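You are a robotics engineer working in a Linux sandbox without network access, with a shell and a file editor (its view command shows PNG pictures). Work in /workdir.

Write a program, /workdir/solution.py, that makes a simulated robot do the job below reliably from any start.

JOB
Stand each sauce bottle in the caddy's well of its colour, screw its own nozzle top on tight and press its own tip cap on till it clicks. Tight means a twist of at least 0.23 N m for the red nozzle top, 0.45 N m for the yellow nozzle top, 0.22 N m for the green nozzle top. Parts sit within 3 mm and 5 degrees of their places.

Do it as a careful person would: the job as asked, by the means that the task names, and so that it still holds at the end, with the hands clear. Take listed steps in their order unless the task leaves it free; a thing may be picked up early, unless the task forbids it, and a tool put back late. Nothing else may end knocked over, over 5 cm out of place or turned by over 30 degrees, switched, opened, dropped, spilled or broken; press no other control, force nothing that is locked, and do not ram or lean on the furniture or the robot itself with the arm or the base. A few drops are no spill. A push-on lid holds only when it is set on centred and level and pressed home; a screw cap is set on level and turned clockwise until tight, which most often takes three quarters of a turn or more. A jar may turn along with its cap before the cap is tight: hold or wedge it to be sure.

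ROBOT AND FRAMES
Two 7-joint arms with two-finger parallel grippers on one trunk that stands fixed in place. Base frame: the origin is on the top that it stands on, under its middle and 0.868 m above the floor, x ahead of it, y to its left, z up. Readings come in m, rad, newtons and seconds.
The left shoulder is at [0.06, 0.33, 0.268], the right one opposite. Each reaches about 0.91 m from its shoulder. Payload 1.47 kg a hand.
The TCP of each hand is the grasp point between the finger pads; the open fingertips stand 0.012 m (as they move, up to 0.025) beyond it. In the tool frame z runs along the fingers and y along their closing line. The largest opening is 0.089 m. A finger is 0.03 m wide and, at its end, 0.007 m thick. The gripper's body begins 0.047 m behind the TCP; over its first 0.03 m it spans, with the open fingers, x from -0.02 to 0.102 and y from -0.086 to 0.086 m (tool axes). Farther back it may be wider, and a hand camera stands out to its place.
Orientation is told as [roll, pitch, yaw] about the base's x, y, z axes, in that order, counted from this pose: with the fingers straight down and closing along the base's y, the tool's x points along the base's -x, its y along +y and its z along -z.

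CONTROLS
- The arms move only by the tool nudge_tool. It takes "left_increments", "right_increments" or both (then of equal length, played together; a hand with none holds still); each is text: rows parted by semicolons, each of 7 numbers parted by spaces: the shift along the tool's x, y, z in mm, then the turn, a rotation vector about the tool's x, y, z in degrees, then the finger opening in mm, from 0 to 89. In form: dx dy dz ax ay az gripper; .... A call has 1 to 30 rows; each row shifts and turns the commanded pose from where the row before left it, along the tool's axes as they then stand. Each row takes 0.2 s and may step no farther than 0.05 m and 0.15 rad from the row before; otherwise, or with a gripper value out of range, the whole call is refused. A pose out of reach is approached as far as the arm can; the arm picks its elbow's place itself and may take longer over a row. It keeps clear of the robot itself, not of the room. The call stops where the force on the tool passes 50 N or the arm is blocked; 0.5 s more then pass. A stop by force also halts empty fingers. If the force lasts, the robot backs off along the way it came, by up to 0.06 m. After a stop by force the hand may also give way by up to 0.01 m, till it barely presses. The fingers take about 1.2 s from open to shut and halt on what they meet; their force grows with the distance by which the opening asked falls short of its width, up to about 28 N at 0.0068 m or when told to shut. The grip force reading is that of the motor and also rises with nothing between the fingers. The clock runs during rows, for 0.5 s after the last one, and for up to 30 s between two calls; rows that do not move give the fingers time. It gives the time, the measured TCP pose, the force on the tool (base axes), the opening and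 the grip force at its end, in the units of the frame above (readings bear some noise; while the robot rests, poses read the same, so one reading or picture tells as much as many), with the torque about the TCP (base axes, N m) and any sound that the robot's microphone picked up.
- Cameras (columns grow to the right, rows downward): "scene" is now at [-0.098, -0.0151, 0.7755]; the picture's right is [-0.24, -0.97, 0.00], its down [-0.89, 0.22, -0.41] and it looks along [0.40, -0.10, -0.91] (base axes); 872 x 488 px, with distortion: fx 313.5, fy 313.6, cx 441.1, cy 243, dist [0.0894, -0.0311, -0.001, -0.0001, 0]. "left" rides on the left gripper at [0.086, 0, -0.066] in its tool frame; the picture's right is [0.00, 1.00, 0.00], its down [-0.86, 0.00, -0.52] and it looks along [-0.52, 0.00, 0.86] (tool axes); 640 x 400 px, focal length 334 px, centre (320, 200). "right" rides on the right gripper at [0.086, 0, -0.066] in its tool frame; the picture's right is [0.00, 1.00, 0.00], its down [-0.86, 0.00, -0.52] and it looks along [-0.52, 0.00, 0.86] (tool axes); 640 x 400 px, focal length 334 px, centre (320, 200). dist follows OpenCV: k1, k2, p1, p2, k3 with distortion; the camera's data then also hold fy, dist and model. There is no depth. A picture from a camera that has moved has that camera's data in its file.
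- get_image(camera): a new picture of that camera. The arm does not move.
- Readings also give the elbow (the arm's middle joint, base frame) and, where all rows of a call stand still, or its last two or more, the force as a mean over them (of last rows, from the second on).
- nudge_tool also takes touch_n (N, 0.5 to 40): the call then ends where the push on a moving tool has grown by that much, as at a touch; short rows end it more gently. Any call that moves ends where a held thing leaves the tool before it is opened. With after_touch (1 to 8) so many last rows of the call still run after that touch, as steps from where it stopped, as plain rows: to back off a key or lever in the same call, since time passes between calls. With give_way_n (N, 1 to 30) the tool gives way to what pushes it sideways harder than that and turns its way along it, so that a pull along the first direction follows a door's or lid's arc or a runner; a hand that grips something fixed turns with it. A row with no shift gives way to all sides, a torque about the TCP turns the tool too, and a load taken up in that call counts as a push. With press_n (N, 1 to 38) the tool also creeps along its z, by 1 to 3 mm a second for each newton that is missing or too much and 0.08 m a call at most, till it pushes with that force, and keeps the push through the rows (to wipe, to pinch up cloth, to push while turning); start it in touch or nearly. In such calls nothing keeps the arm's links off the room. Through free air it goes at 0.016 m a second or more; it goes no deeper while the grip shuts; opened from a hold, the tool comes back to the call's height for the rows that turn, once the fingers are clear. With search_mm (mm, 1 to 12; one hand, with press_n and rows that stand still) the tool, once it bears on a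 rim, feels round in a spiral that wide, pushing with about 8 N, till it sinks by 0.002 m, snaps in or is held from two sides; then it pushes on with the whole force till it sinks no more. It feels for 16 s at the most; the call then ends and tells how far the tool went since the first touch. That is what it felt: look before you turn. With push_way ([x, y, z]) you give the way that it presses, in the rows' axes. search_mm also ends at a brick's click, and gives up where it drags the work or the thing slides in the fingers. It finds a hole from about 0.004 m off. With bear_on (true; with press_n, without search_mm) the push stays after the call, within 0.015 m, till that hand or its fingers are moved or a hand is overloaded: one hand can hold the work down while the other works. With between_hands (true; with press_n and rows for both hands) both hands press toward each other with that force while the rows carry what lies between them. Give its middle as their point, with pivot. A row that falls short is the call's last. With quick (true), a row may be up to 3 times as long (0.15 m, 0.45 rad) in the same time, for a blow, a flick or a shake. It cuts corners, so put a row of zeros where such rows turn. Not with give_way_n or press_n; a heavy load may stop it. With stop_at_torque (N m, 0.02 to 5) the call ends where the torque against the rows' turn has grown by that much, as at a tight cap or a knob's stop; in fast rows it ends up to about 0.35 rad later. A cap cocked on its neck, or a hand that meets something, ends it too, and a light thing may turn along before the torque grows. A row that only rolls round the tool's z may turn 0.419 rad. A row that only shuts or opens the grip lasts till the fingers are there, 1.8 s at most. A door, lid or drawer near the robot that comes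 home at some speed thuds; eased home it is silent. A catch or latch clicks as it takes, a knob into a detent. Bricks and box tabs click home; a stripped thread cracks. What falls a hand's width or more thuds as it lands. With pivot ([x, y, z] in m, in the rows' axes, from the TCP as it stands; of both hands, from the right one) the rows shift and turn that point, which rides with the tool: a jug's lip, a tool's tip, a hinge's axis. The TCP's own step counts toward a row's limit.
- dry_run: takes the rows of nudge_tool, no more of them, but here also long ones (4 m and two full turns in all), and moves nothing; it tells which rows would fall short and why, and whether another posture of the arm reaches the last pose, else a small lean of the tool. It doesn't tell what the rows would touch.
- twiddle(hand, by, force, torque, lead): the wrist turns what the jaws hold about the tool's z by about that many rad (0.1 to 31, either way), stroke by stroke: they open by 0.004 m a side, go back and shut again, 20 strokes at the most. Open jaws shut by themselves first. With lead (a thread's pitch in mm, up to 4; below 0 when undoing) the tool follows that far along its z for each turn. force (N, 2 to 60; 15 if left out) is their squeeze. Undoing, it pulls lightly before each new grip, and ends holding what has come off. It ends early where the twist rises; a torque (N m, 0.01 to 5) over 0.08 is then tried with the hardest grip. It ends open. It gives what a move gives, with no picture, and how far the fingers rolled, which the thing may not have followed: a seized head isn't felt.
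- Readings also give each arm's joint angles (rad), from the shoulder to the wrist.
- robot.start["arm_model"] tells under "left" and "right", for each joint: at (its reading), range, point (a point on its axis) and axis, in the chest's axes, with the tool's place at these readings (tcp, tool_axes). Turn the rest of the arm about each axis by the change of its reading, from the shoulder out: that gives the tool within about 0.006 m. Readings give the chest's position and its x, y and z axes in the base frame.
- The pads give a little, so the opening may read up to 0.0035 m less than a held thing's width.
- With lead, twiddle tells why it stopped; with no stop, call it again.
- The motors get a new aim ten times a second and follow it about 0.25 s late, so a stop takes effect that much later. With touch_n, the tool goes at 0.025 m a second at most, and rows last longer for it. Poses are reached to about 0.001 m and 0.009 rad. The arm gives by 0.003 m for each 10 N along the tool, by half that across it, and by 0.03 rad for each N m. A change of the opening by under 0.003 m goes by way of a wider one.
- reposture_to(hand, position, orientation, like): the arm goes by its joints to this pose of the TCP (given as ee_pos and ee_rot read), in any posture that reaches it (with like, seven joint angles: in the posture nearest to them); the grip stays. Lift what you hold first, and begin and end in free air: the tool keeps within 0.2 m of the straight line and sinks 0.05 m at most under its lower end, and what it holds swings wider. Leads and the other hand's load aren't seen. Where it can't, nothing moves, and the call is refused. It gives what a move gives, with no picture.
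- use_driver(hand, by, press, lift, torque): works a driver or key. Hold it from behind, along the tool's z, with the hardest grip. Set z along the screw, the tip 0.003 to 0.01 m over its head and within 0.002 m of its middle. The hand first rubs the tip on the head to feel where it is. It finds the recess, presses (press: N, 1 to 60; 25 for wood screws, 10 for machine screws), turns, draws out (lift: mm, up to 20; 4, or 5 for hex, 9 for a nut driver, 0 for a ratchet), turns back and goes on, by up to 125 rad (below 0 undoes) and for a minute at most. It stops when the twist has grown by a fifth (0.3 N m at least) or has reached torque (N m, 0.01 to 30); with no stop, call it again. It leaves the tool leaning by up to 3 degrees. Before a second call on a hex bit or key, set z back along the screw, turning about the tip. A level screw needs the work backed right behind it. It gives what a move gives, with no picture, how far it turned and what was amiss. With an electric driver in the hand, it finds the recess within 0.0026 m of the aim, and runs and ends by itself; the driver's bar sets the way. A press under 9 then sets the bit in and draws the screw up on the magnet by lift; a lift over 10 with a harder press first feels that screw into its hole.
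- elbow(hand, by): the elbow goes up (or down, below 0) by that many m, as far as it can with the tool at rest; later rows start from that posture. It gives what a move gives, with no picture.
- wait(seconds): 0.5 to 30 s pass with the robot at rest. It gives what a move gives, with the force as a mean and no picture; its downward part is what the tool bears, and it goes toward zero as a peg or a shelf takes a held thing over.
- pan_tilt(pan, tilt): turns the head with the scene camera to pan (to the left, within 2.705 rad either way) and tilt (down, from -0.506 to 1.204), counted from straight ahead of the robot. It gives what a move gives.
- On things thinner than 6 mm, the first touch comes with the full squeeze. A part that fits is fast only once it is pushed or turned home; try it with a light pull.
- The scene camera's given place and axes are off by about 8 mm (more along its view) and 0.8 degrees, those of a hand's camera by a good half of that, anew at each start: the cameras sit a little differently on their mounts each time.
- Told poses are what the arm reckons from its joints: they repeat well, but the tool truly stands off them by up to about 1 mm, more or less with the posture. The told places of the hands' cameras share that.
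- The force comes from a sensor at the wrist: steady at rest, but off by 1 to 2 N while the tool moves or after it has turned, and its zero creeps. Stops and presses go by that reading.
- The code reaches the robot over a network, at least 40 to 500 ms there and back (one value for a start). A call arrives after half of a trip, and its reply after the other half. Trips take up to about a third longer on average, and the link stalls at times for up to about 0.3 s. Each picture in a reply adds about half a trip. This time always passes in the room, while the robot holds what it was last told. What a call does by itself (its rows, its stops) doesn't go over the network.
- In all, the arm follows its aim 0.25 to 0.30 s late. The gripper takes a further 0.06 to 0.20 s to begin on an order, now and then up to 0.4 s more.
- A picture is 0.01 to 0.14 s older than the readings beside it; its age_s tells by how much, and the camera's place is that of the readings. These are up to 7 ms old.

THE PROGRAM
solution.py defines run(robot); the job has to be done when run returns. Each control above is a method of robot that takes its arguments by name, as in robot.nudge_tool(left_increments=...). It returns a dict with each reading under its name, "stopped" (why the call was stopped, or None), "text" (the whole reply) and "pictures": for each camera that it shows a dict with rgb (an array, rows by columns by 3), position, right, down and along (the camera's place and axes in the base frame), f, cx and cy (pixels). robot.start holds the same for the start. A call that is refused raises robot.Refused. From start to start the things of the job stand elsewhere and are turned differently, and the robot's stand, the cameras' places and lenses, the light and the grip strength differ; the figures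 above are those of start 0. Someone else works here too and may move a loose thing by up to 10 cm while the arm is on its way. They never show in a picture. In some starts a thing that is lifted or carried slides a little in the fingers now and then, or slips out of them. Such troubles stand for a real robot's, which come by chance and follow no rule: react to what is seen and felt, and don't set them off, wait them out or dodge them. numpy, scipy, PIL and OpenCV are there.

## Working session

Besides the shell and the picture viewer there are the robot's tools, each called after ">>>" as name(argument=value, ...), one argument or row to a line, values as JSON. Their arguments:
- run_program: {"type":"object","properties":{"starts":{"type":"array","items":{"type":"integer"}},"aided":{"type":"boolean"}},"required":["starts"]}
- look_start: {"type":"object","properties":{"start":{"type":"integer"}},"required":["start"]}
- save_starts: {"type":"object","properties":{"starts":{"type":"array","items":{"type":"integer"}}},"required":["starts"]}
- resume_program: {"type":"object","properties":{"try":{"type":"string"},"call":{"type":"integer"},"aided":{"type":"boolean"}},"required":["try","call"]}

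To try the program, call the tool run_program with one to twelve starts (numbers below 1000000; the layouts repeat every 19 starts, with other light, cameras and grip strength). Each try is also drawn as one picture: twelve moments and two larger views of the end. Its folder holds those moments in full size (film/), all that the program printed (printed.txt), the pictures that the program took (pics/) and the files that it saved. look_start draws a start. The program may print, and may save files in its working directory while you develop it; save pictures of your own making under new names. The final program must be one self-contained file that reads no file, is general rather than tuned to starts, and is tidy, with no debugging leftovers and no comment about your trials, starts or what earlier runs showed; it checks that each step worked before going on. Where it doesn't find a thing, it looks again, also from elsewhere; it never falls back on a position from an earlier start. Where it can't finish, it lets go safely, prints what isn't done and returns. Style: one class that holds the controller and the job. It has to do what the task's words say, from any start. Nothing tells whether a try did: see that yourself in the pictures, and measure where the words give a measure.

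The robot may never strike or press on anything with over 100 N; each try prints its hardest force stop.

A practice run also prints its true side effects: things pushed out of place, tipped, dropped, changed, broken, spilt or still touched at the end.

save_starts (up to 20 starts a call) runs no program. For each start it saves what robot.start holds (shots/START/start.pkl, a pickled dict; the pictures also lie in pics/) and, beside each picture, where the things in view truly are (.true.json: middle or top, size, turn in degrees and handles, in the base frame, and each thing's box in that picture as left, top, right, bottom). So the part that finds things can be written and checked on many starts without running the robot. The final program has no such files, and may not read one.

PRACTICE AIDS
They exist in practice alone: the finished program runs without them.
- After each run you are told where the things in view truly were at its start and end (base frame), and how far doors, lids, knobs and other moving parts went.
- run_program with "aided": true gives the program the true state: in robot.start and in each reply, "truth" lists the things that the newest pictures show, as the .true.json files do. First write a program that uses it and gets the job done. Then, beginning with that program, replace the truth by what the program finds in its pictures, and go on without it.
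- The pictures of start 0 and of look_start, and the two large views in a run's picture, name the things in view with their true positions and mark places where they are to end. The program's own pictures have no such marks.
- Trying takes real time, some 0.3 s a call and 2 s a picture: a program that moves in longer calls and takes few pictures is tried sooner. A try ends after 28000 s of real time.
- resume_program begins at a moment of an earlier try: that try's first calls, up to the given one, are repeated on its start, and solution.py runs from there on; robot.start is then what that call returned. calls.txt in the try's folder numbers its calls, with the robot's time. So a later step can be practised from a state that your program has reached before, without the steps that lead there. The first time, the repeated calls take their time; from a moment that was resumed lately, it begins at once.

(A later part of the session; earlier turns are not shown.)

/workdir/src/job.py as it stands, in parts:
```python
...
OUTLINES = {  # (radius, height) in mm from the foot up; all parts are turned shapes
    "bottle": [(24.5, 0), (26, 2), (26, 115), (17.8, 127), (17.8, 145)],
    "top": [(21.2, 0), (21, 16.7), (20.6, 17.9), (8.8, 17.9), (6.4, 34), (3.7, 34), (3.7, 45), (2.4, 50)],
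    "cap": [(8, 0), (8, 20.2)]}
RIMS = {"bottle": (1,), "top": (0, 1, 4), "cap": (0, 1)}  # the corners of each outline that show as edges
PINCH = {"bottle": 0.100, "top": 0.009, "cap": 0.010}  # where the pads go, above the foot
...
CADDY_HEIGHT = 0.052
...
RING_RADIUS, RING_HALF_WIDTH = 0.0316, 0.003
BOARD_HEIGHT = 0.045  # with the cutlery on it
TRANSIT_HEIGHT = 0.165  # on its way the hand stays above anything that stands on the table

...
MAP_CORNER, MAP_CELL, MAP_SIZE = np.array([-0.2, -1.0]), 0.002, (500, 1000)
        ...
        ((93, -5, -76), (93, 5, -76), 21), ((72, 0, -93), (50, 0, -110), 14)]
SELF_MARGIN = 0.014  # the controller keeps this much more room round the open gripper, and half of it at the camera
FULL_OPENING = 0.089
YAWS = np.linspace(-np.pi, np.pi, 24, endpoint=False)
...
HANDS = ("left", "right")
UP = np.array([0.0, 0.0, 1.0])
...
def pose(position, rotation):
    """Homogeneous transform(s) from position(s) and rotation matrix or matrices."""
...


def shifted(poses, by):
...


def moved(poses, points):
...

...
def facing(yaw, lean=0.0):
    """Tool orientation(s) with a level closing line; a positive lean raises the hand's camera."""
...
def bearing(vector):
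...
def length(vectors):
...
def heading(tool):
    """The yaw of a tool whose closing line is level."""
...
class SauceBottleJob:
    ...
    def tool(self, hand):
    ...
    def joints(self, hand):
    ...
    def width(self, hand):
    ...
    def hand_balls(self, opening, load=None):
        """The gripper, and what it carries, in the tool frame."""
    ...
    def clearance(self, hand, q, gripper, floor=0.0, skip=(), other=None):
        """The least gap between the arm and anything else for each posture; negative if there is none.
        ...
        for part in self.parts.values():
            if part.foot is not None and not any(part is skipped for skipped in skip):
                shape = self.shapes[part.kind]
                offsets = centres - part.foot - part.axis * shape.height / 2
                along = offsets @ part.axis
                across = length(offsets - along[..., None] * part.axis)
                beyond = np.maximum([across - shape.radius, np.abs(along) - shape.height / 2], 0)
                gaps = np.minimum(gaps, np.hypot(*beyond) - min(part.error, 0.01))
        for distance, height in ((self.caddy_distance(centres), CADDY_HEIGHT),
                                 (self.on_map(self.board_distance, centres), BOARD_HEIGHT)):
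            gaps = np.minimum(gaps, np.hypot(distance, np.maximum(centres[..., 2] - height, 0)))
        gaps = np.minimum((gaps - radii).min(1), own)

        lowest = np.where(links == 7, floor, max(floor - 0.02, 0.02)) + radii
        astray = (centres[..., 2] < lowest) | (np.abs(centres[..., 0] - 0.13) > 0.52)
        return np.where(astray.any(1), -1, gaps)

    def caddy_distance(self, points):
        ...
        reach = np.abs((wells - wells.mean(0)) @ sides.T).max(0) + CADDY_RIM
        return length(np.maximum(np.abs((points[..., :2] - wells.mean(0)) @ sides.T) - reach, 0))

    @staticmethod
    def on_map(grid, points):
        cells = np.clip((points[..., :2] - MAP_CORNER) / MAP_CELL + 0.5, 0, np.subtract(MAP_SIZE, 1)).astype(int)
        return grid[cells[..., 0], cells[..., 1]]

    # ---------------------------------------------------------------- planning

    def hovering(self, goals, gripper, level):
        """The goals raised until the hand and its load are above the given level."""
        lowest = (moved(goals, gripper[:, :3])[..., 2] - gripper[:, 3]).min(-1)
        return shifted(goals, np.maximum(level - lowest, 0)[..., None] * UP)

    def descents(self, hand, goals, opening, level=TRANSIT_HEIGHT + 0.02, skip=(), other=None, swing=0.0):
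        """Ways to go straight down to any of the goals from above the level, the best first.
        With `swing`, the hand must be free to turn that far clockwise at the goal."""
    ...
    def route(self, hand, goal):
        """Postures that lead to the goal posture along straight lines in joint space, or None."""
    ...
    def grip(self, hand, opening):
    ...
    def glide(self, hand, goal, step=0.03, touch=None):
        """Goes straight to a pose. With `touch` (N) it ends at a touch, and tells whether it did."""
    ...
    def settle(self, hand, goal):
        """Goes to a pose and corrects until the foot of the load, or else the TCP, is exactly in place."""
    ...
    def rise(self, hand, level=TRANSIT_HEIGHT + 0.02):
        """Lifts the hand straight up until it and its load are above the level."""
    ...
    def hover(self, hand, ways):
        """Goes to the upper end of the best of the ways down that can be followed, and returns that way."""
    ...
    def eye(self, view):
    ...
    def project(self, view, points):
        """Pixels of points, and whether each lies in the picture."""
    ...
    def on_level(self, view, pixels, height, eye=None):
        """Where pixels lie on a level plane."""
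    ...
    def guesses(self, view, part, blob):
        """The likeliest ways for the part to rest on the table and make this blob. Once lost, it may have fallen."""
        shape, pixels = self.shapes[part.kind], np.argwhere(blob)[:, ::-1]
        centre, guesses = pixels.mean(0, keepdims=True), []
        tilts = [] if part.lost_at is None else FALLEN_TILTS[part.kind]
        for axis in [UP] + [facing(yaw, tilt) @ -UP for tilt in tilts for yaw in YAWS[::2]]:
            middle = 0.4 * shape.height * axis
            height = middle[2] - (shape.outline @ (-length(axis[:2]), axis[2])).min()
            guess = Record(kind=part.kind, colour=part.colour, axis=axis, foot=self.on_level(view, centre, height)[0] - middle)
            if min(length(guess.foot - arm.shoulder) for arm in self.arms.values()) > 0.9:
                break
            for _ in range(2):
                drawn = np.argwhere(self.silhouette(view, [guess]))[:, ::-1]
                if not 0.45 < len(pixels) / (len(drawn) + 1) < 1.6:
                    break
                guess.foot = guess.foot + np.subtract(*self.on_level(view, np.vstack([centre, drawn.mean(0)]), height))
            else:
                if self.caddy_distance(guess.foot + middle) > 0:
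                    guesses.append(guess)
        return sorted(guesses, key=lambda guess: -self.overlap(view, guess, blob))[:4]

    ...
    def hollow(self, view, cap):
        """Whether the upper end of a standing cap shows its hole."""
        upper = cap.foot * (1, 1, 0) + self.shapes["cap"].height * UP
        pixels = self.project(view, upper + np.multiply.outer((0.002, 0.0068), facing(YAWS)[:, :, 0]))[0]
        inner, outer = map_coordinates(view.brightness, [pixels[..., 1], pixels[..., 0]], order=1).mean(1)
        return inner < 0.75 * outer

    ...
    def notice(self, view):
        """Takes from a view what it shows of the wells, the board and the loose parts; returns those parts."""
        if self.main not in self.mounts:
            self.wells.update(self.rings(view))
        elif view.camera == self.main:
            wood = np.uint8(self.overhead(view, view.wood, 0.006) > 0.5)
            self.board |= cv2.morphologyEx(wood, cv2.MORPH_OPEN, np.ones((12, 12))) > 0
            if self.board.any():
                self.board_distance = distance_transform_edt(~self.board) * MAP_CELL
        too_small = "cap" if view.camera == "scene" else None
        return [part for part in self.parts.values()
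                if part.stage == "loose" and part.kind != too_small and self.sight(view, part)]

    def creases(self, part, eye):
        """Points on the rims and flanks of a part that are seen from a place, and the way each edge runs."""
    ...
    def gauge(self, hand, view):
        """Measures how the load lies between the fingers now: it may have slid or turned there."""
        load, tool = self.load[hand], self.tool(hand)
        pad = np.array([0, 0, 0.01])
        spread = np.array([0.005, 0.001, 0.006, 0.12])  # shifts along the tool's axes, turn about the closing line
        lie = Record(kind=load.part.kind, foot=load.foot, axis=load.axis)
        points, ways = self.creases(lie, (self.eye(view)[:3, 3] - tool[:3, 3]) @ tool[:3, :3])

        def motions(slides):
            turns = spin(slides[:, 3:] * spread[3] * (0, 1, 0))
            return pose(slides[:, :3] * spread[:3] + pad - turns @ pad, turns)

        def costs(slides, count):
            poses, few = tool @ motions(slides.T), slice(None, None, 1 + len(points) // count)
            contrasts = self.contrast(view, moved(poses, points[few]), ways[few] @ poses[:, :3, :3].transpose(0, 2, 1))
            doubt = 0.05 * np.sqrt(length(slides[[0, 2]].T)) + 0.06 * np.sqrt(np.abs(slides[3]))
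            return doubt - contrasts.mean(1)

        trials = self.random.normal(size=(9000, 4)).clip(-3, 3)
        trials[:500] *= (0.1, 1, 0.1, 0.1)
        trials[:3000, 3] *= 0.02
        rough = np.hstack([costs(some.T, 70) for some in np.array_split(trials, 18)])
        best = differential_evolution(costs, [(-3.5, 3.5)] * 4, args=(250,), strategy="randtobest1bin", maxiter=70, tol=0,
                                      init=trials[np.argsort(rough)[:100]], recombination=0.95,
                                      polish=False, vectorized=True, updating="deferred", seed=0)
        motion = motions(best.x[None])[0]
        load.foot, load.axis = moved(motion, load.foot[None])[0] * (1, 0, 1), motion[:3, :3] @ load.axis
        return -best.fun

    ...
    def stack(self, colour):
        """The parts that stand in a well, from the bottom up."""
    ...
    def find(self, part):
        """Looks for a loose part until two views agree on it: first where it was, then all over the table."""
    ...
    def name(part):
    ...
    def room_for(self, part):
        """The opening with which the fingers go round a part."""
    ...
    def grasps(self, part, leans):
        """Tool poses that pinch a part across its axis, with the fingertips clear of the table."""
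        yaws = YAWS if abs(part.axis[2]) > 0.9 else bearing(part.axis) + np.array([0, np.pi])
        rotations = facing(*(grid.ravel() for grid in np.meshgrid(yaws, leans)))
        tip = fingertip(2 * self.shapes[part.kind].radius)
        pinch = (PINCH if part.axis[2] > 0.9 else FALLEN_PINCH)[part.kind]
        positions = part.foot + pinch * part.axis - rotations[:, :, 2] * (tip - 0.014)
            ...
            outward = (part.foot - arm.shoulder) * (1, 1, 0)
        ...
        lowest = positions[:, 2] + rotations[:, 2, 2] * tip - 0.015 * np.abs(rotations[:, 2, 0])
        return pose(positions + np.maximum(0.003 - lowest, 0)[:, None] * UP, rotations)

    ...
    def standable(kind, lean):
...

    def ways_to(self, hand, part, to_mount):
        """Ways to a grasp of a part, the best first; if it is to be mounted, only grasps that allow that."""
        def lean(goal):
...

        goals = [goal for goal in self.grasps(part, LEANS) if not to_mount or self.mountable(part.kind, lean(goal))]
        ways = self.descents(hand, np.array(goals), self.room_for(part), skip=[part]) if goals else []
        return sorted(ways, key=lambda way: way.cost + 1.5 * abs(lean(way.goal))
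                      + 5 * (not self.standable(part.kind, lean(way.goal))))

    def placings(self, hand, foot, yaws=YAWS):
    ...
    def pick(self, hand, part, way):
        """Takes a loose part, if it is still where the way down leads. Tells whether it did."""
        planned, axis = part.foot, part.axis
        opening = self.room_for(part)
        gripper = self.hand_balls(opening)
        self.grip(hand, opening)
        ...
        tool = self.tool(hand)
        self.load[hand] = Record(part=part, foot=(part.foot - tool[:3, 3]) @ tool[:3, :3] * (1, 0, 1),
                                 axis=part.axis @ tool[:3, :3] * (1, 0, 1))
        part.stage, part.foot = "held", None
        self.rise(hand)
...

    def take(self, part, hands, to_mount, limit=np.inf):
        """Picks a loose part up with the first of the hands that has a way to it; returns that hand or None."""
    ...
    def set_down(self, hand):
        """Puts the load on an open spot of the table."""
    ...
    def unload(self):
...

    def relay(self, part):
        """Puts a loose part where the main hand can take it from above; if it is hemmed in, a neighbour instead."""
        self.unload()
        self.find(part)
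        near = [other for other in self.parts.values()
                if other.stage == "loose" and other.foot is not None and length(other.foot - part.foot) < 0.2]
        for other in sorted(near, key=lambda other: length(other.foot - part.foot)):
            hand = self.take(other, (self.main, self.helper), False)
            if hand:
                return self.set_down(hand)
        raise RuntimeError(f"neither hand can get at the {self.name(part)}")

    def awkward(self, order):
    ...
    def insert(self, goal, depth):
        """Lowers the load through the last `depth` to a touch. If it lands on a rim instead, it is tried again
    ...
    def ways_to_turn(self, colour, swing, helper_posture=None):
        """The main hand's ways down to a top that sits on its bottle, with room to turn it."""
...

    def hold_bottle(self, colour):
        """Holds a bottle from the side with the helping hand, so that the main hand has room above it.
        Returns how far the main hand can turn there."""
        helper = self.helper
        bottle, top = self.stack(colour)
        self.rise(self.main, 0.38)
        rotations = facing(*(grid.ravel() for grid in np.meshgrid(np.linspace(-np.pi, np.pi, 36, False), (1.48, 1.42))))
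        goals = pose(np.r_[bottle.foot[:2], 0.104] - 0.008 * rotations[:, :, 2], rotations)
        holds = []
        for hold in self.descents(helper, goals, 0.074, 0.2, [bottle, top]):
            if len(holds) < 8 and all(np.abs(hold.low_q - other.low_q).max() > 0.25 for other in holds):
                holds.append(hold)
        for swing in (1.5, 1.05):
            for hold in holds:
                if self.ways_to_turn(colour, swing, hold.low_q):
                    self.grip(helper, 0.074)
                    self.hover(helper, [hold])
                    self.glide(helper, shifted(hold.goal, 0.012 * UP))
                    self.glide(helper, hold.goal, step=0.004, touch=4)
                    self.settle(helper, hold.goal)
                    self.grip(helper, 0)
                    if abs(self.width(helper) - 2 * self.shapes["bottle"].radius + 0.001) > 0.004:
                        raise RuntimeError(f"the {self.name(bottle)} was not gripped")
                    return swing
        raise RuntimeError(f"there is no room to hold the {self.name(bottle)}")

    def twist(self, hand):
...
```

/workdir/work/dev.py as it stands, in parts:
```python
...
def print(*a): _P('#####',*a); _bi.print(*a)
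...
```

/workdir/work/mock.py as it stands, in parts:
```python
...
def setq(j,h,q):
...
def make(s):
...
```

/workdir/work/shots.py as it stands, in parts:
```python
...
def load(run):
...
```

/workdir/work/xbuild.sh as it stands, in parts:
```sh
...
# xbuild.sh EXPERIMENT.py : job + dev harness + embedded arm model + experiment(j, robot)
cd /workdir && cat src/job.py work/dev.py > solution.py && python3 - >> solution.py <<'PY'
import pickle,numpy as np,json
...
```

View /workdir/start0/pics/000_scene.png

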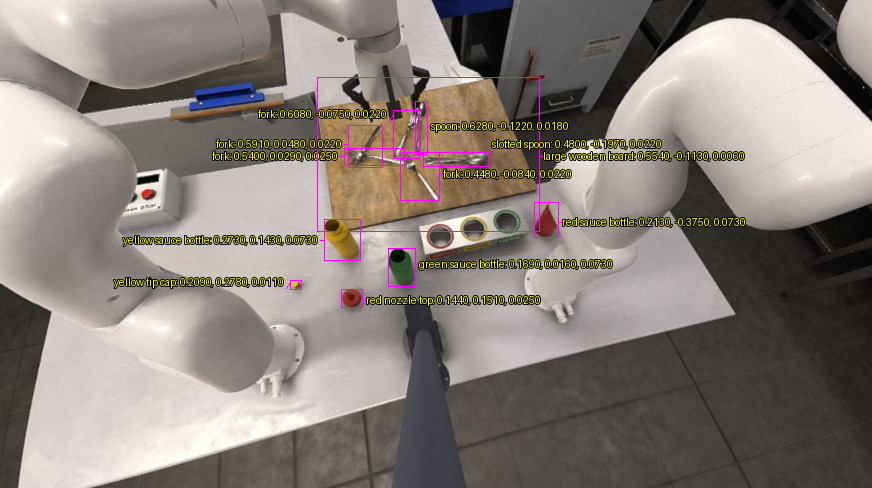

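```bash
cd /workdir && python3 - <<'E'
import re
s=open('src/job.py').read()
def rep(a,b,n=1):
    global s
    assert s.count(a)==n,(a,s.count(a))
    s=s.replace(a,b)
rep('RIMS = {"bottle": (1,),','RIMS = {"bottle": (1, 4),')
rep('BOARD_HEIGHT = 0.045  # with the cutlery on it\n','BOARD_HEIGHT = 0.012\nCUTLERY_HEIGHT = 0.045  # it lies well inside the board\'s edge, so only the fingers may come lower there\n')
rep('''        for distance, height in ((self.caddy_distance(centres), CADDY_HEIGHT),
                                 (self.on_map(self.board_distance, centres), BOARD_HEIGHT)):
''','''        board_heights = np.where(radii < FINGER_BALL, BOARD_HEIGHT, CUTLERY_HEIGHT)
        for distance, height in ((self.caddy_distance(centres), CADDY_HEIGHT),
                                 (self.on_map(self.board_distance, centres), board_heights)):
''')
rep('SELF_MARGIN = 0.014','FINGER_BALL = 0.0135  # the balls that stand for the fingers are smaller than this, all others larger\nSELF_MARGIN = 0.014')
rep('''    # ---------------------------------------------------------------- planning
''','''    def ground(self, point):
        """The height of what a thing rests on at this place: the table or the board."""
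        return BOARD_HEIGHT * (self.on_map(self.board_distance, point) == 0)

    # ---------------------------------------------------------------- planning
''')
rep('''            height = middle[2] - (shape.outline @ (-length(axis[:2]), axis[2])).min()
''','''            height = middle[2] - (shape.outline @ (-length(axis[:2]), axis[2])).min()
            height += self.ground(self.on_level(view, centre, height + BOARD_HEIGHT / 2)[0])
''')
rep('upper = cap.foot * (1, 1, 0) + self.shapes["cap"].height * UP','upper = cap.foot + self.shapes["cap"].height * UP * (cap.axis[2] > 0)')
rep('''                self.board_distance = distance_transform_edt(~self.board) * MAP_CELL''','''                filled = cv2.morphologyEx(np.uint8(self.board), cv2.MORPH_CLOSE, np.ones((41, 41)))
                self.board_distance = distance_transform_edt(1 - filled) * MAP_CELL''')
# gauge
rep('''        points, ways = self.creases(lie, (self.eye(view)[:3, 3] - tool[:3, 3]) @ tool[:3, :3])
''','''        points, ways = self.creases(lie, (self.eye(view)[:3, 3] - tool[:3, 3]) @ tool[:3, :3])
        inside = self.project(view, moved(tool, points))[1]
        points, ways = points[inside], ways[inside]
        if len(points) < 30:
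            return 0.0
''')
# grasps
rep('''        yaws = YAWS if abs(part.axis[2]) > 0.9 else bearing(part.axis) + np.array([0, np.pi])
''','''        yaws = YAWS if abs(part.axis[2]) > 0.9 else bearing(part.axis) + np.add.outer((0, np.pi), (0, -0.25, 0.25))
''')
rep('''        return pose(positions + np.maximum(0.003 - lowest, 0)[:, None] * UP, rotations)''','''        return pose(positions + np.maximum(self.ground(part.foot) + 0.003 - lowest, 0)[:, None] * UP, rotations)''')
rep('''    def ways_to(self, hand, part, to_mount):''','''    def ways_to(self, hand, part, to_mount, skip=()):''')
rep('''        ways = self.descents(hand, np.array(goals), self.room_for(part), skip=[part]) if goals else []
        return sorted(ways, key=lambda way: way.cost + 1.5 * abs(lean(way.goal))
                      + 5 * (not self.standable(part.kind, lean(way.goal))))
''','''        for opening in (self.room_for(part), self.room_for(part) - 0.01):
            ways = self.descents(hand, np.array(goals), opening, skip=[part, *skip]) if goals else []
            if ways:
                break
        return sorted(ways, key=lambda way: way.cost + 1.5 * abs(lean(way.goal)) + 6 * abs(part.axis @ way.goal[:3, 1])
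                      + 5 * (not self.standable(part.kind, lean(way.goal))))
''')
rep('''        planned, axis = part.foot, part.axis
        opening = self.room_for(part)
''','''        planned, axis, opening = part.foot, part.axis, way.opening
''')
rep('''        self.load[hand] = Record(part=part, foot=(part.foot - tool[:3, 3]) @ tool[:3, :3] * (1, 0, 1),
                                 axis=part.axis @ tool[:3, :3] * (1, 0, 1))
''','''        foot, axis = np.array([part.foot - tool[:3, 3], part.axis]) @ tool[:3, :3] * (1, 0, 1)  # the pads centre it
        self.load[hand] = Record(part=part, foot=foot, axis=axis / length(axis))
''')
rep('''        """Puts a loose part where the main hand can take it from above; if it is hemmed in, a neighbour instead."""
        self.unload()
        self.find(part)
        near = [other for other in self.parts.values()
                if other.stage == "loose" and other.foot is not None and length(other.foot - part.foot) < 0.2]
        for other in sorted(near, key=lambda other: length(other.foot - part.foot)):
            hand = self.take(other, (self.main, self.helper), False)
            if hand:
                return self.set_down(hand)
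        raise RuntimeError(f"neither hand can get at the {self.name(part)}")
''','''        """Puts a loose part where the main hand can take it from above; if it is hemmed in, a neighbour instead."""
        self.unload()
        if not (self.move_aside(part)
                or self.make_room(part, lambda skip: any(self.ways_to(hand, part, False, skip) for hand in HANDS))):
            raise RuntimeError(f"neither hand can get at the {self.name(part)}")
''')
rep('''    def relay(self, part):''','''    def move_aside(self, part):
        """Takes a loose part to an open spot with either hand. Tells whether one could get at it."""
        hand = self.take(part, (self.main, self.helper), False)
        if hand:
            self.set_down(hand)
        return bool(hand)

    def make_room(self, part, reachable):
        """Moves a loose neighbour aside that keeps a hand from a part, and tells whether it did.
        `reachable` says whether there would be a way if some parts were gone."""
        near = [other for other in self.parts.values() if other is not part and other.stage == "loose"
                and other.foot is not None and length(other.foot - part.foot) < 0.35]
        if not near or not reachable(near):
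            return False
        for other in sorted(near, key=lambda other: -length(other.foot - part.foot)):
            fewer = [neighbour for neighbour in near if neighbour is not other]
            if fewer and reachable(fewer):
                near = fewer
        return any(self.move_aside(other) for other in near)

    def relay(self, part):''')
rep('''    def hold_bottle(self, colour):
        """Holds a bottle from the side with the helping hand, so that the main hand has room above it.
        Returns how far the main hand can turn there."""
        helper = self.helper
        bottle, top = self.stack(colour)
        self.rise(self.main, 0.38)
        rotations = facing(*(grid.ravel() for grid in np.meshgrid(np.linspace(-np.pi, np.pi, 36, False), (1.48, 1.42))))
        goals = pose(np.r_[bottle.foot[:2], 0.104] - 0.008 * rotations[:, :, 2], rotations)
        holds = []
        for hold in self.descents(helper, goals, 0.074, 0.2, [bottle, top]):
            if len(holds) < 8 and all(np.abs(hold.low_q - other.low_q).max() > 0.25 for other in holds):
                holds.append(hold)
        for swing in (1.5, 1.05):
            for hold in holds:
                if self.ways_to_turn(colour, swing, hold.low_q):
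                    self.grip(helper, 0.074)
                    self.hover(helper, [hold])
                    self.glide(helper, shifted(hold.goal, 0.012 * UP))
                    self.glide(helper, hold.goal, step=0.004, touch=4)
                    self.settle(helper, hold.goal)
                    self.grip(helper, 0)
                    if abs(self.width(helper) - 2 * self.shapes["bottle"].radius + 0.001) > 0.004:
                        raise RuntimeError(f"the {self.name(bottle)} was not gripped")
                    return swing
        raise RuntimeError(f"there is no room to hold the {self.name(bottle)}")
''','''    def way_to_hold(self, colour, skip=()):
        """The helping hand's best way to the side of a bottle that leaves the main hand room above it, or None.
        Its `room` is how far the main hand can turn there."""
        bottle, top = self.stack(colour)
        rotations = facing(*(grid.ravel() for grid in np.meshgrid(np.linspace(-np.pi, np.pi, 36, False), (1.48, 1.42))))
        goals = pose(np.r_[bottle.foot[:2], 0.104] - 0.008 * rotations[:, :, 2], rotations)
        holds = []
        for hold in self.descents(self.helper, goals, 0.074, 0.2, [bottle, top, *skip]):
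            if len(holds) < 8 and all(np.abs(hold.low_q - other.low_q).max() > 0.25 for other in holds):
                holds.append(hold)
        for swing in (1.5, 1.05):
            for hold in holds:
                if self.ways_to_turn(colour, swing, hold.low_q):
                    hold.room = swing
                    return hold
        return None

    def hold_bottle(self, colour):
        """Holds a bottle from the side with the helping hand. Returns how far the main hand can turn above it."""
        helper, bottle = self.helper, self.stack(colour)[0]
        for _ in range(4):
            self.rise(self.main, 0.38)
            hold = self.way_to_hold(colour)
            if hold or not self.make_room(bottle, lambda skip: self.way_to_hold(colour, skip)):
                break
        if not hold:
            raise RuntimeError(f"there is no room to hold the {self.name(bottle)}")
        self.grip(helper, 0.074)
        self.hover(helper, [hold])
        self.glide(helper, shifted(hold.goal, 0.012 * UP))
        self.glide(helper, hold.goal, step=0.004, touch=4)
        self.settle(helper, hold.goal)
        self.grip(helper, 0)
        if abs(self.width(helper) - 2 * self.shapes["bottle"].radius + 0.001) > 0.004:
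            raise RuntimeError(f"the {self.name(bottle)} was not gripped")
        return hold.room
''')
open('src/job.py','w').write(s)
E
grep -n "hold_bottle" -A14 runs/026_start21/out.txt | cut -c1-200 | head -50; cat work/t13.py | head -30
```

```text
472:== hold_bottle green (call 500, cpu 86)
473-  501 [745.4|1259] r 7r [0.0, 0.3, -170.2, 0.0, 0.0, 0.0] g62  -> [0.2857, -0.4167, 0.4004] [0.002, 0.0, 0.108] F[0.6, 0.6, -0.3] T[-0.08, 0.07, 0.0] w0.0624 q[-1.49, -0.99, 0.5, 2.13, 0.44, 1.91,
474-  502 [747.0|1261] r 1r [0.0, 0.0, 0.0, 0.0, 0.0, 0.0] g56  -> [0.2858, -0.4166, 0.4] [0.002, 0.0, 0.108] F[0.2, 0.4, -0.4] T[-0.06, 0.02, 0.01] w0.0556 q[-1.49, -0.99, 0.5, 2.13, 0.44, 1.91, 1.99
475-  503 [748.2|1263] l 1r [0.0, 0.0, 0.0, 0.0, 0.0, 0.0] g74  -> [0.2411, 0.6863, 0.3483] [0.003, 0.001, -2.042] F[-0.1, -0.4, 0.2] T[0.02, -0.04, 0.02] w0.074 q[-1.06, -0.27, -0.04, 1.97, -0.01, 1.
476-##### Trouble: there is no room to hold the green sauce bottle.
477-== tighten green nozzle top (call 503, cpu 86)
478:== hold_bottle green (call 503, cpu 86)
479-##### Trouble: there is no room to hold the green sauce bottle.
480-== clear_hands  (call 503, cpu 87)
481-  504 [751.9|1267] r repost dq=0.030 -> [0.2414, -0.6868, 0.3482] [-0.002, -0.002, 2.04] F[-0.2, -0.3, 0.6] T[0.03, -0.02, 0.0] w0.0556 q[-1.07, -0.26, -0.03, 1.97, -0.0, 1.44, 0.01] 
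482-== tighten green nozzle top (call 504, cpu 87)
483:== hold_bottle green (call 504, cpu 87)
484-  505 [753.1|1269] r 3r [-0.1, -0.1, -52.9, 0.0, 0.0, 0.0] g56  -> [0.2416, -0.686, 0.4014] [0.0, 0.0, 2.038] F[-0.3, -0.3, 0.2] T[0.03, -0.05, 0.0] w0.0556 q[-1.06, -0.24, -0.03, 1.79, -0.01, 1.5
485-##### Trouble: there is no room to hold the green sauce bottle.
486-== tighten green nozzle top (call 505, cpu 88)
487:== hold_bottle green (call 505, cpu 88)
488-##### Trouble: there is no room to hold the green sauce bottle.
489-== clear_hands  (call 505, cpu 88)
490-  506 [755.3|1272] r repost dq=0.048 -> [0.2413, -0.6868, 0.348] [-0.002, -0.002, 2.038] F[-0.1, -0.2, 0.3] T[0.03, -0.03, 0.0] w0.0556 q[-1.05, -0.26, -0.04, 1.97, -0.01, 1.44, 0.01] 
491-== tighten green nozzle top (call 506, cpu 88)
492:== hold_bottle green (call 506, cpu 88)
493-  507 [756.5|1273] r 3r [-0.1, -0.1, -53.1, 0.0, 0.0, 0.0] g56  -> [0.2412, -0.6859, 0.4011] [-0.002, 0.0, 2.038] F[-0.2, -0.4, 0.2] T[0.05, -0.03, 0.0] w0.0556 q[-1.04, -0.24, -0.05, 1.79, -0.01,
494-##### Trouble: no free way for the left arm.
495-== tighten green nozzle top (call 507, cpu 107)
496:== hold_bottle green (call 507, cpu 107)
497-##### Trouble: there is no room to hold the green sauce bottle.
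498-== clear_hands  (call 507, cpu 107)
499-  508 [776.2|1311] r repost dq=0.065 -> [0.2414, -0.6865, 0.3481] [0.0, -0.002, 2.038] F[-0.2, -0.4, 0.5] T[0.05, -0.04, -0.01] w0.0556 q[-1.03, -0.26, -0.06, 1.97, -0.01, 1.44, 0.02] 
500-== stand_bottle yellow sauce bottle (call 508, cpu 107)
501-== take yellow sauce bottle (call 508, cpu 107)
502-  509 [782.7|1323] r repost dq=0.008 -> [0.4213, -0.4001, 0.2766] [-0.002, 0.0, 2.852] F[0.0, -0.5, 0.1] T[0.08, -0.02, 0.0] w0.0556 q[-0.17, -0.37, -0.02, 2.27, -0.0, 1.24, 0.1] 
503-  510 [784.4|1325] r repost dq=0.022 -> [0.3055, -0.1192, 0.2019] [0.005, -0.002, -2.618] F[-0.6, -0.7, 0.7] T[0.08, -0.07, 0.0] w0.0556 q[0.67, -0.48, 0.04, 2.57, 0.02, 1.05, 0.17] 
504-== pick right yellow sauce bottle (call 511, cpu 112)
505-  512 [785.7|1327] r 1r [0.0, 0.0, 0.0, 0.0, 0.0, 0.0] g72  -> [0.3065, -0.1193, 0.2018] [0.0, 0.0, -2.618] F[-0.5, -0.5, 0.3] T[0.08, -0.09, 0.0] w0.0724 q[0.67, -0.48, 0.04, 2.57, 0.02, 1.05, 0.
506-  513 [786.8|1328] r 2r [-0.1, 0.1, 27.7, 0.0, 0.0, 0.0] g72  -> [0.3064, -0.1199, 0.1738] [0.0, 0.0, -2.618] F[-0.4, -0.3, 0.7] T[0.03, -0.07, -0.02] w0.0724 q[0.66, -0.44, 0.04, 2.62, 0.02, 0.96
507-  515 pic right
508-     seen right rt 1.00 e2.1 [ 0 -1  0]; yb 0.78 e2.7 [-1  0 -1]; yc 1.00 e2.3 [-1 -2 -1]
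509-  516 [789.5|1333] r 2r [-2.8, -1.5, -0.1, 0.0, 0.0, 0.0] g72  -> [0.3036, -0.1198, 0.1742] [0.0, 0.0, -2.618] F[-0.1, -0.3, 0.5] T[0.05, -0.03, 0.0] w0.0724 q[0.67, -0.45, 0.04, 2.63, 0.02, 0.96,
510-  517 [792.9|1337] r 14r [-0.4, -0.0, 65.9, 0.0, 0.0, 0.0] g72 touch_n=4 -> [0.303, -0.1196, 0.1086] [0.0, 0.0, -2.618] F[-0.3, 0.0, 0.3] T[-0.01, -0.04, 0.0] w0.0724 q[0.66, -0.3, 0.06, 2.73, 0.0
--
610:== hold_bottle yellow (call 605, cpu 127)
611-  606 [933.5|1579] r 7r [0.7, 0.9, -169.8, 0.0, 0.0, 0.0] g62  -> [0.2854, -0.3291, 0.3996] [0.005, 0.004, -2.243] F[-0.5, -0.6, 0.4] T[0.09, -0.06, 0.0] w0.0628 q[0.28, -0.82, -0.14, 2.2, -0.11, 
612-  607 [942.9|1595] l repost dq=0.019 -> [0.5114, -0.0075, 0.3367] [0.409, 0.609, 1.766] F[0.1, -0.2, 0.3] T[0.02, -0.03, -0.01] w0.074 q[0.09, 0.29, 0.33, 1.53, 0.64, 1.41, -1.23] 
613-  608 [944.6|1597] l repost dq=0.029 -> [0.2909, -0.3233, 0.2478] [0.023, 1.482, 0.723] F[0.1, -0.3, 0.8] T[0.06, -0.11, -0.04] w0.074 q[0.62, 0.88, 0.42, 1.3, 1.23, 1.34, -2.09] 
614-  610 [947.3|1600] l 6r [-130.5, -1.6, 12.8, -0.1, -0.1, 0.1] g74  -> [0.2912, -0.3264, 0.116] [-0.061, 1.478, 0.633] F[0.2, -0.1, 0.7] T[0.05, -0.1, -0.02] w0.074 q[0.65, 1.14, 0.41, 1.2, 1.18, 1
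615-  611 [948.6|1602] l 3r [-11.3, 1.1, 0.3, 0.2, 0.1, -0.3] g74 touch_n=4 -> [0.292, -0.3252, 0.1049] [0.023, 1.482, 0.717] F[-0.1, -0.1, -0.2] T[-0.03, 0.02, 0.0] w0.074 q[0.65, 1.17, 0.41, 1.18, 1
616-  612 [949.6|1603] l 2r [-0.1, 0.5, 0.5, 0.0, 0.0, 0.0] g74  -> [0.2908, -0.3251, 0.1049] [0.023, 1.482, 0.717] F[-0.2, 0.1, -0.3] T[-0.03, 0.01, 0.03] w0.074 q[0.65, 1.17, 0.41, 1.19, 1.18, 1.31,
617-  613 [951.6|1606] l 1r [0.0, 0.0, 0.0, 0.0, 0.0, 0.0] g0  -> [0.2911, -0.3251, 0.1049] [0.002, 1.482, 0.703] F[0.0, 0.0, -0.3] T[-0.03, 0.03, 0.01] w0.0512 q[0.64, 1.16, 0.41, 1.2, 1.18, 1.3, -2.
618-  614 [955.3|1613] r repost dq=0.025 -> [0.2852, -0.3309, 0.2505] [0.0, -0.002, 1.573] F[-0.4, -0.3, 0.2] T[0.04, -0.08, 0.01] w0.0628 q[-0.65, -1.04, 0.44, 2.66, 0.38, 1.48, 1.12] 
619-  616 [956.4|1616] r 1r [0.0, 0.0, 0.0, 0.0, 0.0, 0.0] g56  -> [0.2853, -0.331, 0.2504] [0.0, -0.002, 1.571] F[-0.6, -0.3, 0.3] T[0.04, -0.11, 0.01] w0.0556 q[-0.65, -1.04, 0.44, 2.66, 0.38, 1.48,
import sys; sys.path.insert(0,'work')
from shots import *
S=load('019_start22'); ims=[]
for s in S:
    if s['n'] in (141,145,149,153):
        j,v,im=job_at(s); p=j.parts['bottle','green']
        for q in j.parts.values():
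            if not hasattr(q,'lost_at'): q.lost_at=None
        j.lose(p,np.array([0.2,-0.5,0])); t=time.process_time(); r=j.sight(v,p)
        tr=s['truth'].get('green sauce bottle')
        print(s['n'],r,p.foot,p.axis,p.score,p.error,None if p.foot is None else p.foot+p.axis*0.0725,tr and (tr['centre'],tr['tilt']),time.process_time()-t)
        if r: draw(j,v,im,[p])
        ims.append(im)
sheet(ims,2)
```

```bash
cd /workdir && python3 - <<'E'
s=open('src/job.py').read()
def rep(a,b,n=1):
    global s
    assert s.count(a)==n,(a,s.count(a))
    s=s.replace(a,b)
rep('''        if not near or not reachable(near):
            return False
        for other in sorted(near, key=lambda other: -length(other.foot - part.foot)):
''','''        if not near or not reachable(near):
            return False
        near.sort(key=lambda other: length(other.foot - part.foot))
        for other in near[::-1]:
''')
open('src/job.py','w').write(s)
E
cat > work/t20.py <<'E'
import sys; sys.path.insert(0,'work')
from mock import *
np.set_printoptions(precision=2,suppress=True,linewidth=220)
for s in map(int,sys.argv[1:]):
    j=make(s); out=[]
    for c in ('green','yellow','red'):
        b,t,cp=(j.parts[k,c] for k in OUTLINES)
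        b.stage='home'; b.foot=np.r_[j.wells[c],0.007]; t.stage='set'; t.foot=np.r_[j.wells[c],0.145]
        W=j.descents('right',pose(np.r_[j.wells[c],0.4],facing(YAWS)),0.06); setq(j,'right',W[0].q); setq(j,'left',[-1.06,-0.27,-0.04,1.97,-0.01,1.44,0])
        t0=time.time(); H=[j.way_to_hold(c) for _ in range(2)]
        r=[h and (round(h.effort,1),h.room,round(heading(h.goal),2),j.route('left',h.q) is not None) for h in H]
        if not all(H):
            j.move_aside=lambda o: r.append('move '+j.name(o)) or True
            r.append(j.make_room(b,lambda skip: j.way_to_hold(c,skip)))
        out.append((c[0],[tuple(map(float,x)) if isinstance(x,tuple) else x for x in r],round(time.time()-t0,1)))
        t.stage=cp.stage='home'; t.foot[2]=0.137; cp.foot=np.r_[j.wells[c],0.171]
    print(s,j.wells['yellow'],out,flush=True)
E
(OMP_NUM_THREADS=1 python3 work/t20.py 0 1 2 3 4 5 6 7 8 > /tmp/a.txt & OMP_NUM_THREADS=1 python3 work/t20.py 9 10 11 12 13 14 15 16 17 18 > /tmp/b.txt; wait); cat /tmp/a.txt /tmp/b.txt
```

```text
0 [ 0.24 -0.18] [('g', [(2.1, 1.5, 0.35, 1.0), (1.6, 1.05, 0.52, 1.0)], 12.8), ('y', [(1.6, 1.05, 0.7, 1.0), (2.1, 1.5, 0.52, 1.0)], 13.5), ('r', [(2.0, 1.5, 0.87, 1.0), (1.8, 1.5, 1.22, 1.0)], 8.2)]
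1 [ 0.28 -0.33] [('g', [(2.6, 1.5, 0.87, 0.0), (2.1, 1.5, 0.87, 1.0)], 23.3), ('y', [(1.5, 1.05, 0.7, 1.0), (2.2, 1.5, 0.87, 1.0)], 13.3), ('r', [(1.4, 1.05, 0.87, 1.0), (1.4, 1.05, 0.87, 1.0)], 12.6)]
2 [ 0.28 -0.33] [('g', [(3.3, 1.05, 0.87, 0.0), None, 'move yellow sauce bottle', True], 53.4), ('y', [(1.9, 1.5, 0.7, 1.0), (2.3, 1.5, 0.7, 1.0)], 13.0), ('r', [(1.6, 1.5, 1.05, 1.0), (1.7, 1.5, 0.87, 1.0)], 8.4)]
3 [ 0.28 -0.18] [('g', [(2.0, 1.5, 0.52, 1.0), (1.9, 1.5, 0.7, 1.0)], 8.6), ('y', [(1.6, 1.05, 0.52, 1.0), (2.1, 1.5, 0.52, 1.0)], 10.3), ('r', [(1.6, 1.05, 0.87, 1.0), (1.6, 1.5, 1.22, 1.0)], 9.3)]
4 [ 0.28 -0.18] [('g', [(2.0, 1.5, 0.52, 1.0), (1.9, 1.5, 0.7, 1.0)], 6.8), ('y', [(1.9, 1.5, 0.7, 1.0), (2.1, 1.5, 0.17, 1.0)], 9.0), ('r', [(1.8, 1.5, 1.22, 1.0), (1.6, 1.05, 0.87, 1.0)], 11.4)]
5 [ 0.28 -0.23] [('g', [(1.5, 1.05, 0.7, 1.0), (2.3, 1.5, 0.87, 1.0)], 13.2), ('y', [(1.6, 1.05, 0.52, 1.0), (2.0, 1.5, 0.7, 1.0)], 12.2), ('r', [(1.4, 1.05, 0.87, 1.0), (1.4, 1.05, 0.87, 1.0)], 14.6)]
6 [ 0.28 -0.23] [('g', [(1.5, 1.05, 0.7, 1.0), (2.3, 1.5, 0.87, 1.0)], 13.1), ('y', [(1.6, 1.05, 0.52, 1.0), (2.1, 1.5, 0.7, 1.0)], 13.8), ('r', [(1.4, 1.05, 0.87, 1.0), (1.4, 1.05, 0.87, 1.0)], 13.4)]
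7 [ 0.28 -0.33] [('g', [(2.6, 1.5, 0.87, 0.0), (2.1, 1.5, 0.87, 1.0)], 23.2), ('y', [(1.5, 1.05, 0.7, 1.0), (2.2, 1.5, 0.87, 1.0)], 13.6), ('r', [(1.4, 1.05, 0.87, 1.0), (1.4, 1.05, 0.87, 1.0)], 14.9)]
8 [ 0.28 -0.28] [('g', [(3.2, 1.5, 0.87, 0.0), (1.9, 1.5, 0.7, 1.0)], 22.9), ('y', [(1.5, 1.05, 0.7, 1.0), (2.0, 1.5, 0.7, 1.0)], 9.3), ('r', [(1.5, 1.05, 0.87, 1.0), (1.5, 1.05, 1.05, 1.0)], 13.6)]
9 [ 0.28 -0.23] [('g', [(1.5, 1.05, 0.7, 1.0), (2.3, 1.5, 0.87, 1.0)], 15.2), ('y', [(1.6, 1.05, 0.52, 1.0), (2.0, 1.5, 0.7, 1.0)], 15.0), ('r', [(1.4, 1.05, 0.87, 1.0), (1.4, 1.05, 0.87, 1.0)], 15.4)]
10 [ 0.28 -0.23] [('g', [(1.5, 1.05, 0.7, 1.0), (2.3, 1.5, 0.87, 1.0)], 14.6), ('y', [(1.6, 1.05, 0.52, 1.0), (2.1, 1.5, 0.7, 1.0)], 13.8), ('r', [(1.4, 1.05, 0.87, 1.0), (1.4, 1.05, 0.87, 1.0)], 12.3)]
11 [ 0.28 -0.23] [('g', [(1.5, 1.05, 0.7, 1.0), (2.3, 1.5, 0.87, 1.0)], 13.5), ('y', [(1.6, 1.05, 0.52, 1.0), (2.0, 1.5, 0.7, 1.0)], 13.7), ('r', [(1.8, 1.5, 1.05, 1.0), (1.6, 1.5, 0.87, 1.0)], 8.4)]
12 [ 0.28 -0.23] [('g', [(2.0, 1.5, 0.52, 1.0), (3.9, 1.5, 0.7, 0.0)], 27.4), ('y', [(1.6, 1.05, 0.7, 1.0), (1.5, 1.05, 0.7, 1.0)], 13.5), ('r', [(1.6, 1.5, 1.22, 0.0), (1.5, 1.05, 1.05, 1.0)], 23.5)]
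13 [ 0.28 -0.18] [('g', [(2.0, 1.5, 0.52, 1.0), (1.9, 1.5, 0.7, 1.0)], 7.3), ('y', [(1.9, 1.5, 0.7, 1.0), (2.1, 1.5, 0.17, 1.0)], 6.6), ('r', [(1.8, 1.5, 1.22, 1.0), (1.9, 1.5, 0.7, 1.0)], 6.4)]
14 [ 0.28 -0.23] [('g', [(1.5, 1.05, 0.7, 1.0), (2.3, 1.5, 0.87, 1.0)], 13.9), ('y', [(1.6, 1.05, 0.52, 1.0), (2.1, 1.5, 0.7, 1.0)], 14.1), ('r', [(1.8, 1.5, 1.05, 1.0), (1.6, 1.5, 0.87, 1.0)], 8.0)]
15 [ 0.23 -0.18] [('g', [(1.7, 1.05, 0.17, 1.0), (1.6, 1.05, 0.7, 1.0)], 17.8), ('y', [(2.1, 1.5, 0.17, 1.0), (1.8, 1.05, 0.7, 1.0)], 13.6), ('r', [(1.6, 1.05, 0.52, 1.0), (1.8, 1.5, 1.05, 1.0)], 14.0)]
16 [ 0.28 -0.23] [('g', [(1.5, 1.05, 0.7, 1.0), (1.5, 1.05, 0.7, 1.0)], 15.1), ('y', [(2.0, 1.5, 0.52, 1.0), (2.3, 1.5, 0.87, 1.0)], 10.8), ('r', [(1.7, 1.05, 0.87, 1.0), (1.4, 1.05, 0.87, 1.0)], 16.1)]
17 [ 0.28 -0.23] [('g', [(1.5, 1.05, 0.7, 1.0), (2.3, 1.5, 0.87, 1.0)], 14.1), ('y', [(1.6, 1.05, 0.52, 1.0), (2.0, 1.5, 0.7, 1.0)], 11.8), ('r', [(1.4, 1.05, 0.87, 1.0), (1.4, 1.05, 0.87, 1.0)], 9.8)]
18 [ 0.28 -0.33] [('g', [(6.0, 1.5, -4.54, 1.0), (3.1, 1.05, 1.22, 1.0)], 5.9), ('y', [(1.5, 1.05, 0.7, 1.0), (1.9, 1.5, 0.7, 1.0)], 7.6), ('r', [(1.6, 1.5, 0.87, 1.0), (1.7, 1.5, 1.22, 1.0)], 5.2)]
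```

```bash
cd /workdir && cat > work/t21.py <<'E'
import sys; sys.path.insert(0,'work')
from mock import *
np.set_printoptions(precision=2,suppress=True,linewidth=220)
for s in map(int,sys.argv[1:]):
    j=make(s); out=[]
    for c in ('green','yellow','red'):
        b,t,cp=(j.parts[k,c] for k in OUTLINES)
        b.stage='home'; b.foot=np.r_[j.wells[c],0.007]; t.stage='set'; t.foot=np.r_[j.wells[c],0.145]
        W=j.descents('right',pose(np.r_[j.wells[c],0.4],facing(YAWS)),0.06); setq(j,'right',W[0].q); setq(j,'left',[-1.06,-0.27,-0.04,1.97,-0.01,1.44,0])
        H=[j.way_to_hold(c) for _ in range(2)]
        for h in H:
            if h:
                t0=time.time(); r=j.route('left',h.q); g=j.hand_balls(0.074)
                line=np.linspace(j.joints('left'),h.q,12)
                print(s,c,round(h.effort,1),h.q,r and len(r),round(time.time()-t0,1),(1000*j.clearance('left',line,g,TRANSIT_HEIGHT)).astype(int),flush=True)
        t.stage=cp.stage='home'; t.foot[2]=0.137; cp.foot=np.r_[j.wells[c],0.171]
E
(OMP_NUM_THREADS=1 python3 work/t21.py 12 > /tmp/a.txt & OMP_NUM_THREADS=1 python3 work/t21.py 1 8 > /tmp/b.txt; wait); cat /tmp/a.txt /tmp/b.txt; grep -h "Trouble" runs/02[46]_*/out.txt | sed 's/red\|green\|yellow//' | sort | uniq -c | sort -rn
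```

```text
12 green 2.0 [ 0.74  1.01  0.23  1.02  1.24  1.62 -2.02] 2 1.5 [  126   130   134   137 -1000 -1000 -1000 -1000 -1000   146   104    39]
12 green 3.9 [-2.85 -1.05 -2.17  1.39  0.79  1.08 -1.98] None 15.9 [  126   129   131   133   111 -1000 -1000 -1000   -52   -29   -10    39]
12 yellow 1.6 [ 0.18  0.72  0.77  1.71  1.03  1.23 -2.16] 1 0.0 [126 127 128 130 131 132 133 134 134 135  76  34]
12 yellow 1.5 [ 0.82  0.58 -0.07  1.68  1.41  1.59 -2.27] 1 0.1 [126 127 129 130 131 132 133 134 135 136  89  34]
12 red 1.6 [-0.68  1.48  1.55  2.53 -0.03  0.07 -1.51] None 14.5 [  126   124   121 -1000 -1000 -1000 -1000 -1000 -1000 -1000 -1000    39]
12 red 1.5 [ 0.64  0.18  0.03  2.26  1.57  1.36 -2.43] 1 0.0 [126 125 124 122 121 119 118 117 115 113  62  34]
1 green 2.6 [-2.67 -1.28 -1.98  1.14  0.55  0.78 -1.8 ] None 15.0 [  126   130   133   128    94 -1000 -1000 -1000   -56   -15    -6    39]
1 green 2.1 [ 0.56  1.15  0.92  1.11  0.85  0.87 -1.92] 2 2.3 [  126   130   133   136 -1000 -1000 -1000 -1000   145   146    85    39]
1 yellow 1.5 [ 0.42  0.97  0.78  1.32  0.91  1.14 -1.99] 2 1.0 [  126   129   131   134 -1000 -1000 -1000 -1000   143   144    86    34]
1 yellow 2.2 [ 0.67  0.72  0.34  1.53  1.46  1.21 -2.21] 2 0.5 [  126   128   130   132   133 -1000 -1000   138   139   140    93    39]
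1 red 1.4 [ 0.78  0.48  0.02  1.84  1.52  1.39 -2.3 ] 1 0.0 [126 127 127 128 128 129 130 130 131 131  83  34]
1 red 1.4 [ 0.56  0.49  0.29  1.84  1.44  1.29 -2.29] 1 0.0 [126 127 127 128 128 129 130 130 131 131  80  34]
8 green 3.2 [-2.87 -1.2  -1.94  1.42  0.63  0.72 -1.9 ] None 16.9 [  126   129   131   133   105 -1000 -1000 -1000   -54   -53    -9    39]
8 green 1.9 [ 0.78  0.98  0.26  1.08  1.32  1.38 -2.02] 2 2.1 [  126   130   133   136 -1000 -1000 -1000 -1000 -1000   146   105    39]
8 yellow 1.5 [ 0.69  0.7   0.2   1.51  1.33  1.44 -2.18] 1 0.0 [126 128 130 132 134 135 137 138 139 140  94  34]
8 yellow 2.0 [ 0.77  0.71  0.07  1.5   1.43  1.53 -2.21] 1 0.0 [126 128 130 132 134 135 137 138 139 140  97  37]
8 red 1.5 [ 0.57  0.39  0.18  1.98  1.44  1.39 -2.35] 1 0.0 [126 126 126 126 126 126 126 126 126 126  74  25]
8 red 1.5 [ 0.75  0.27  0.01  2.14  1.64  1.3  -2.4 ] 1 0.0 [126 125 125 124 123 122 122 121 120 119  68  29]
     27 ##### Trouble: neither hand can get at the  nozzle top.
     20 ##### Trouble: neither hand can get at the  tip cap.
     15 ##### Trouble: the  nozzle top slipped out.
     12 ##### Trouble: the caddy is not where it was.
     12 ##### Trouble: the  tip cap slipped out.
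     12 ##### Trouble: the  tip cap is hard to get at.
     11 ##### Trouble: there is no room to hold the  sauce bottle.
      8 ##### Trouble: no free way for the left arm.
      4 ##### Trouble: the  sauce bottle slipped out.
      2 ##### Trouble: the  nozzle top was not found.
      1 ##### Trouble: the  tip cap was not found.
```

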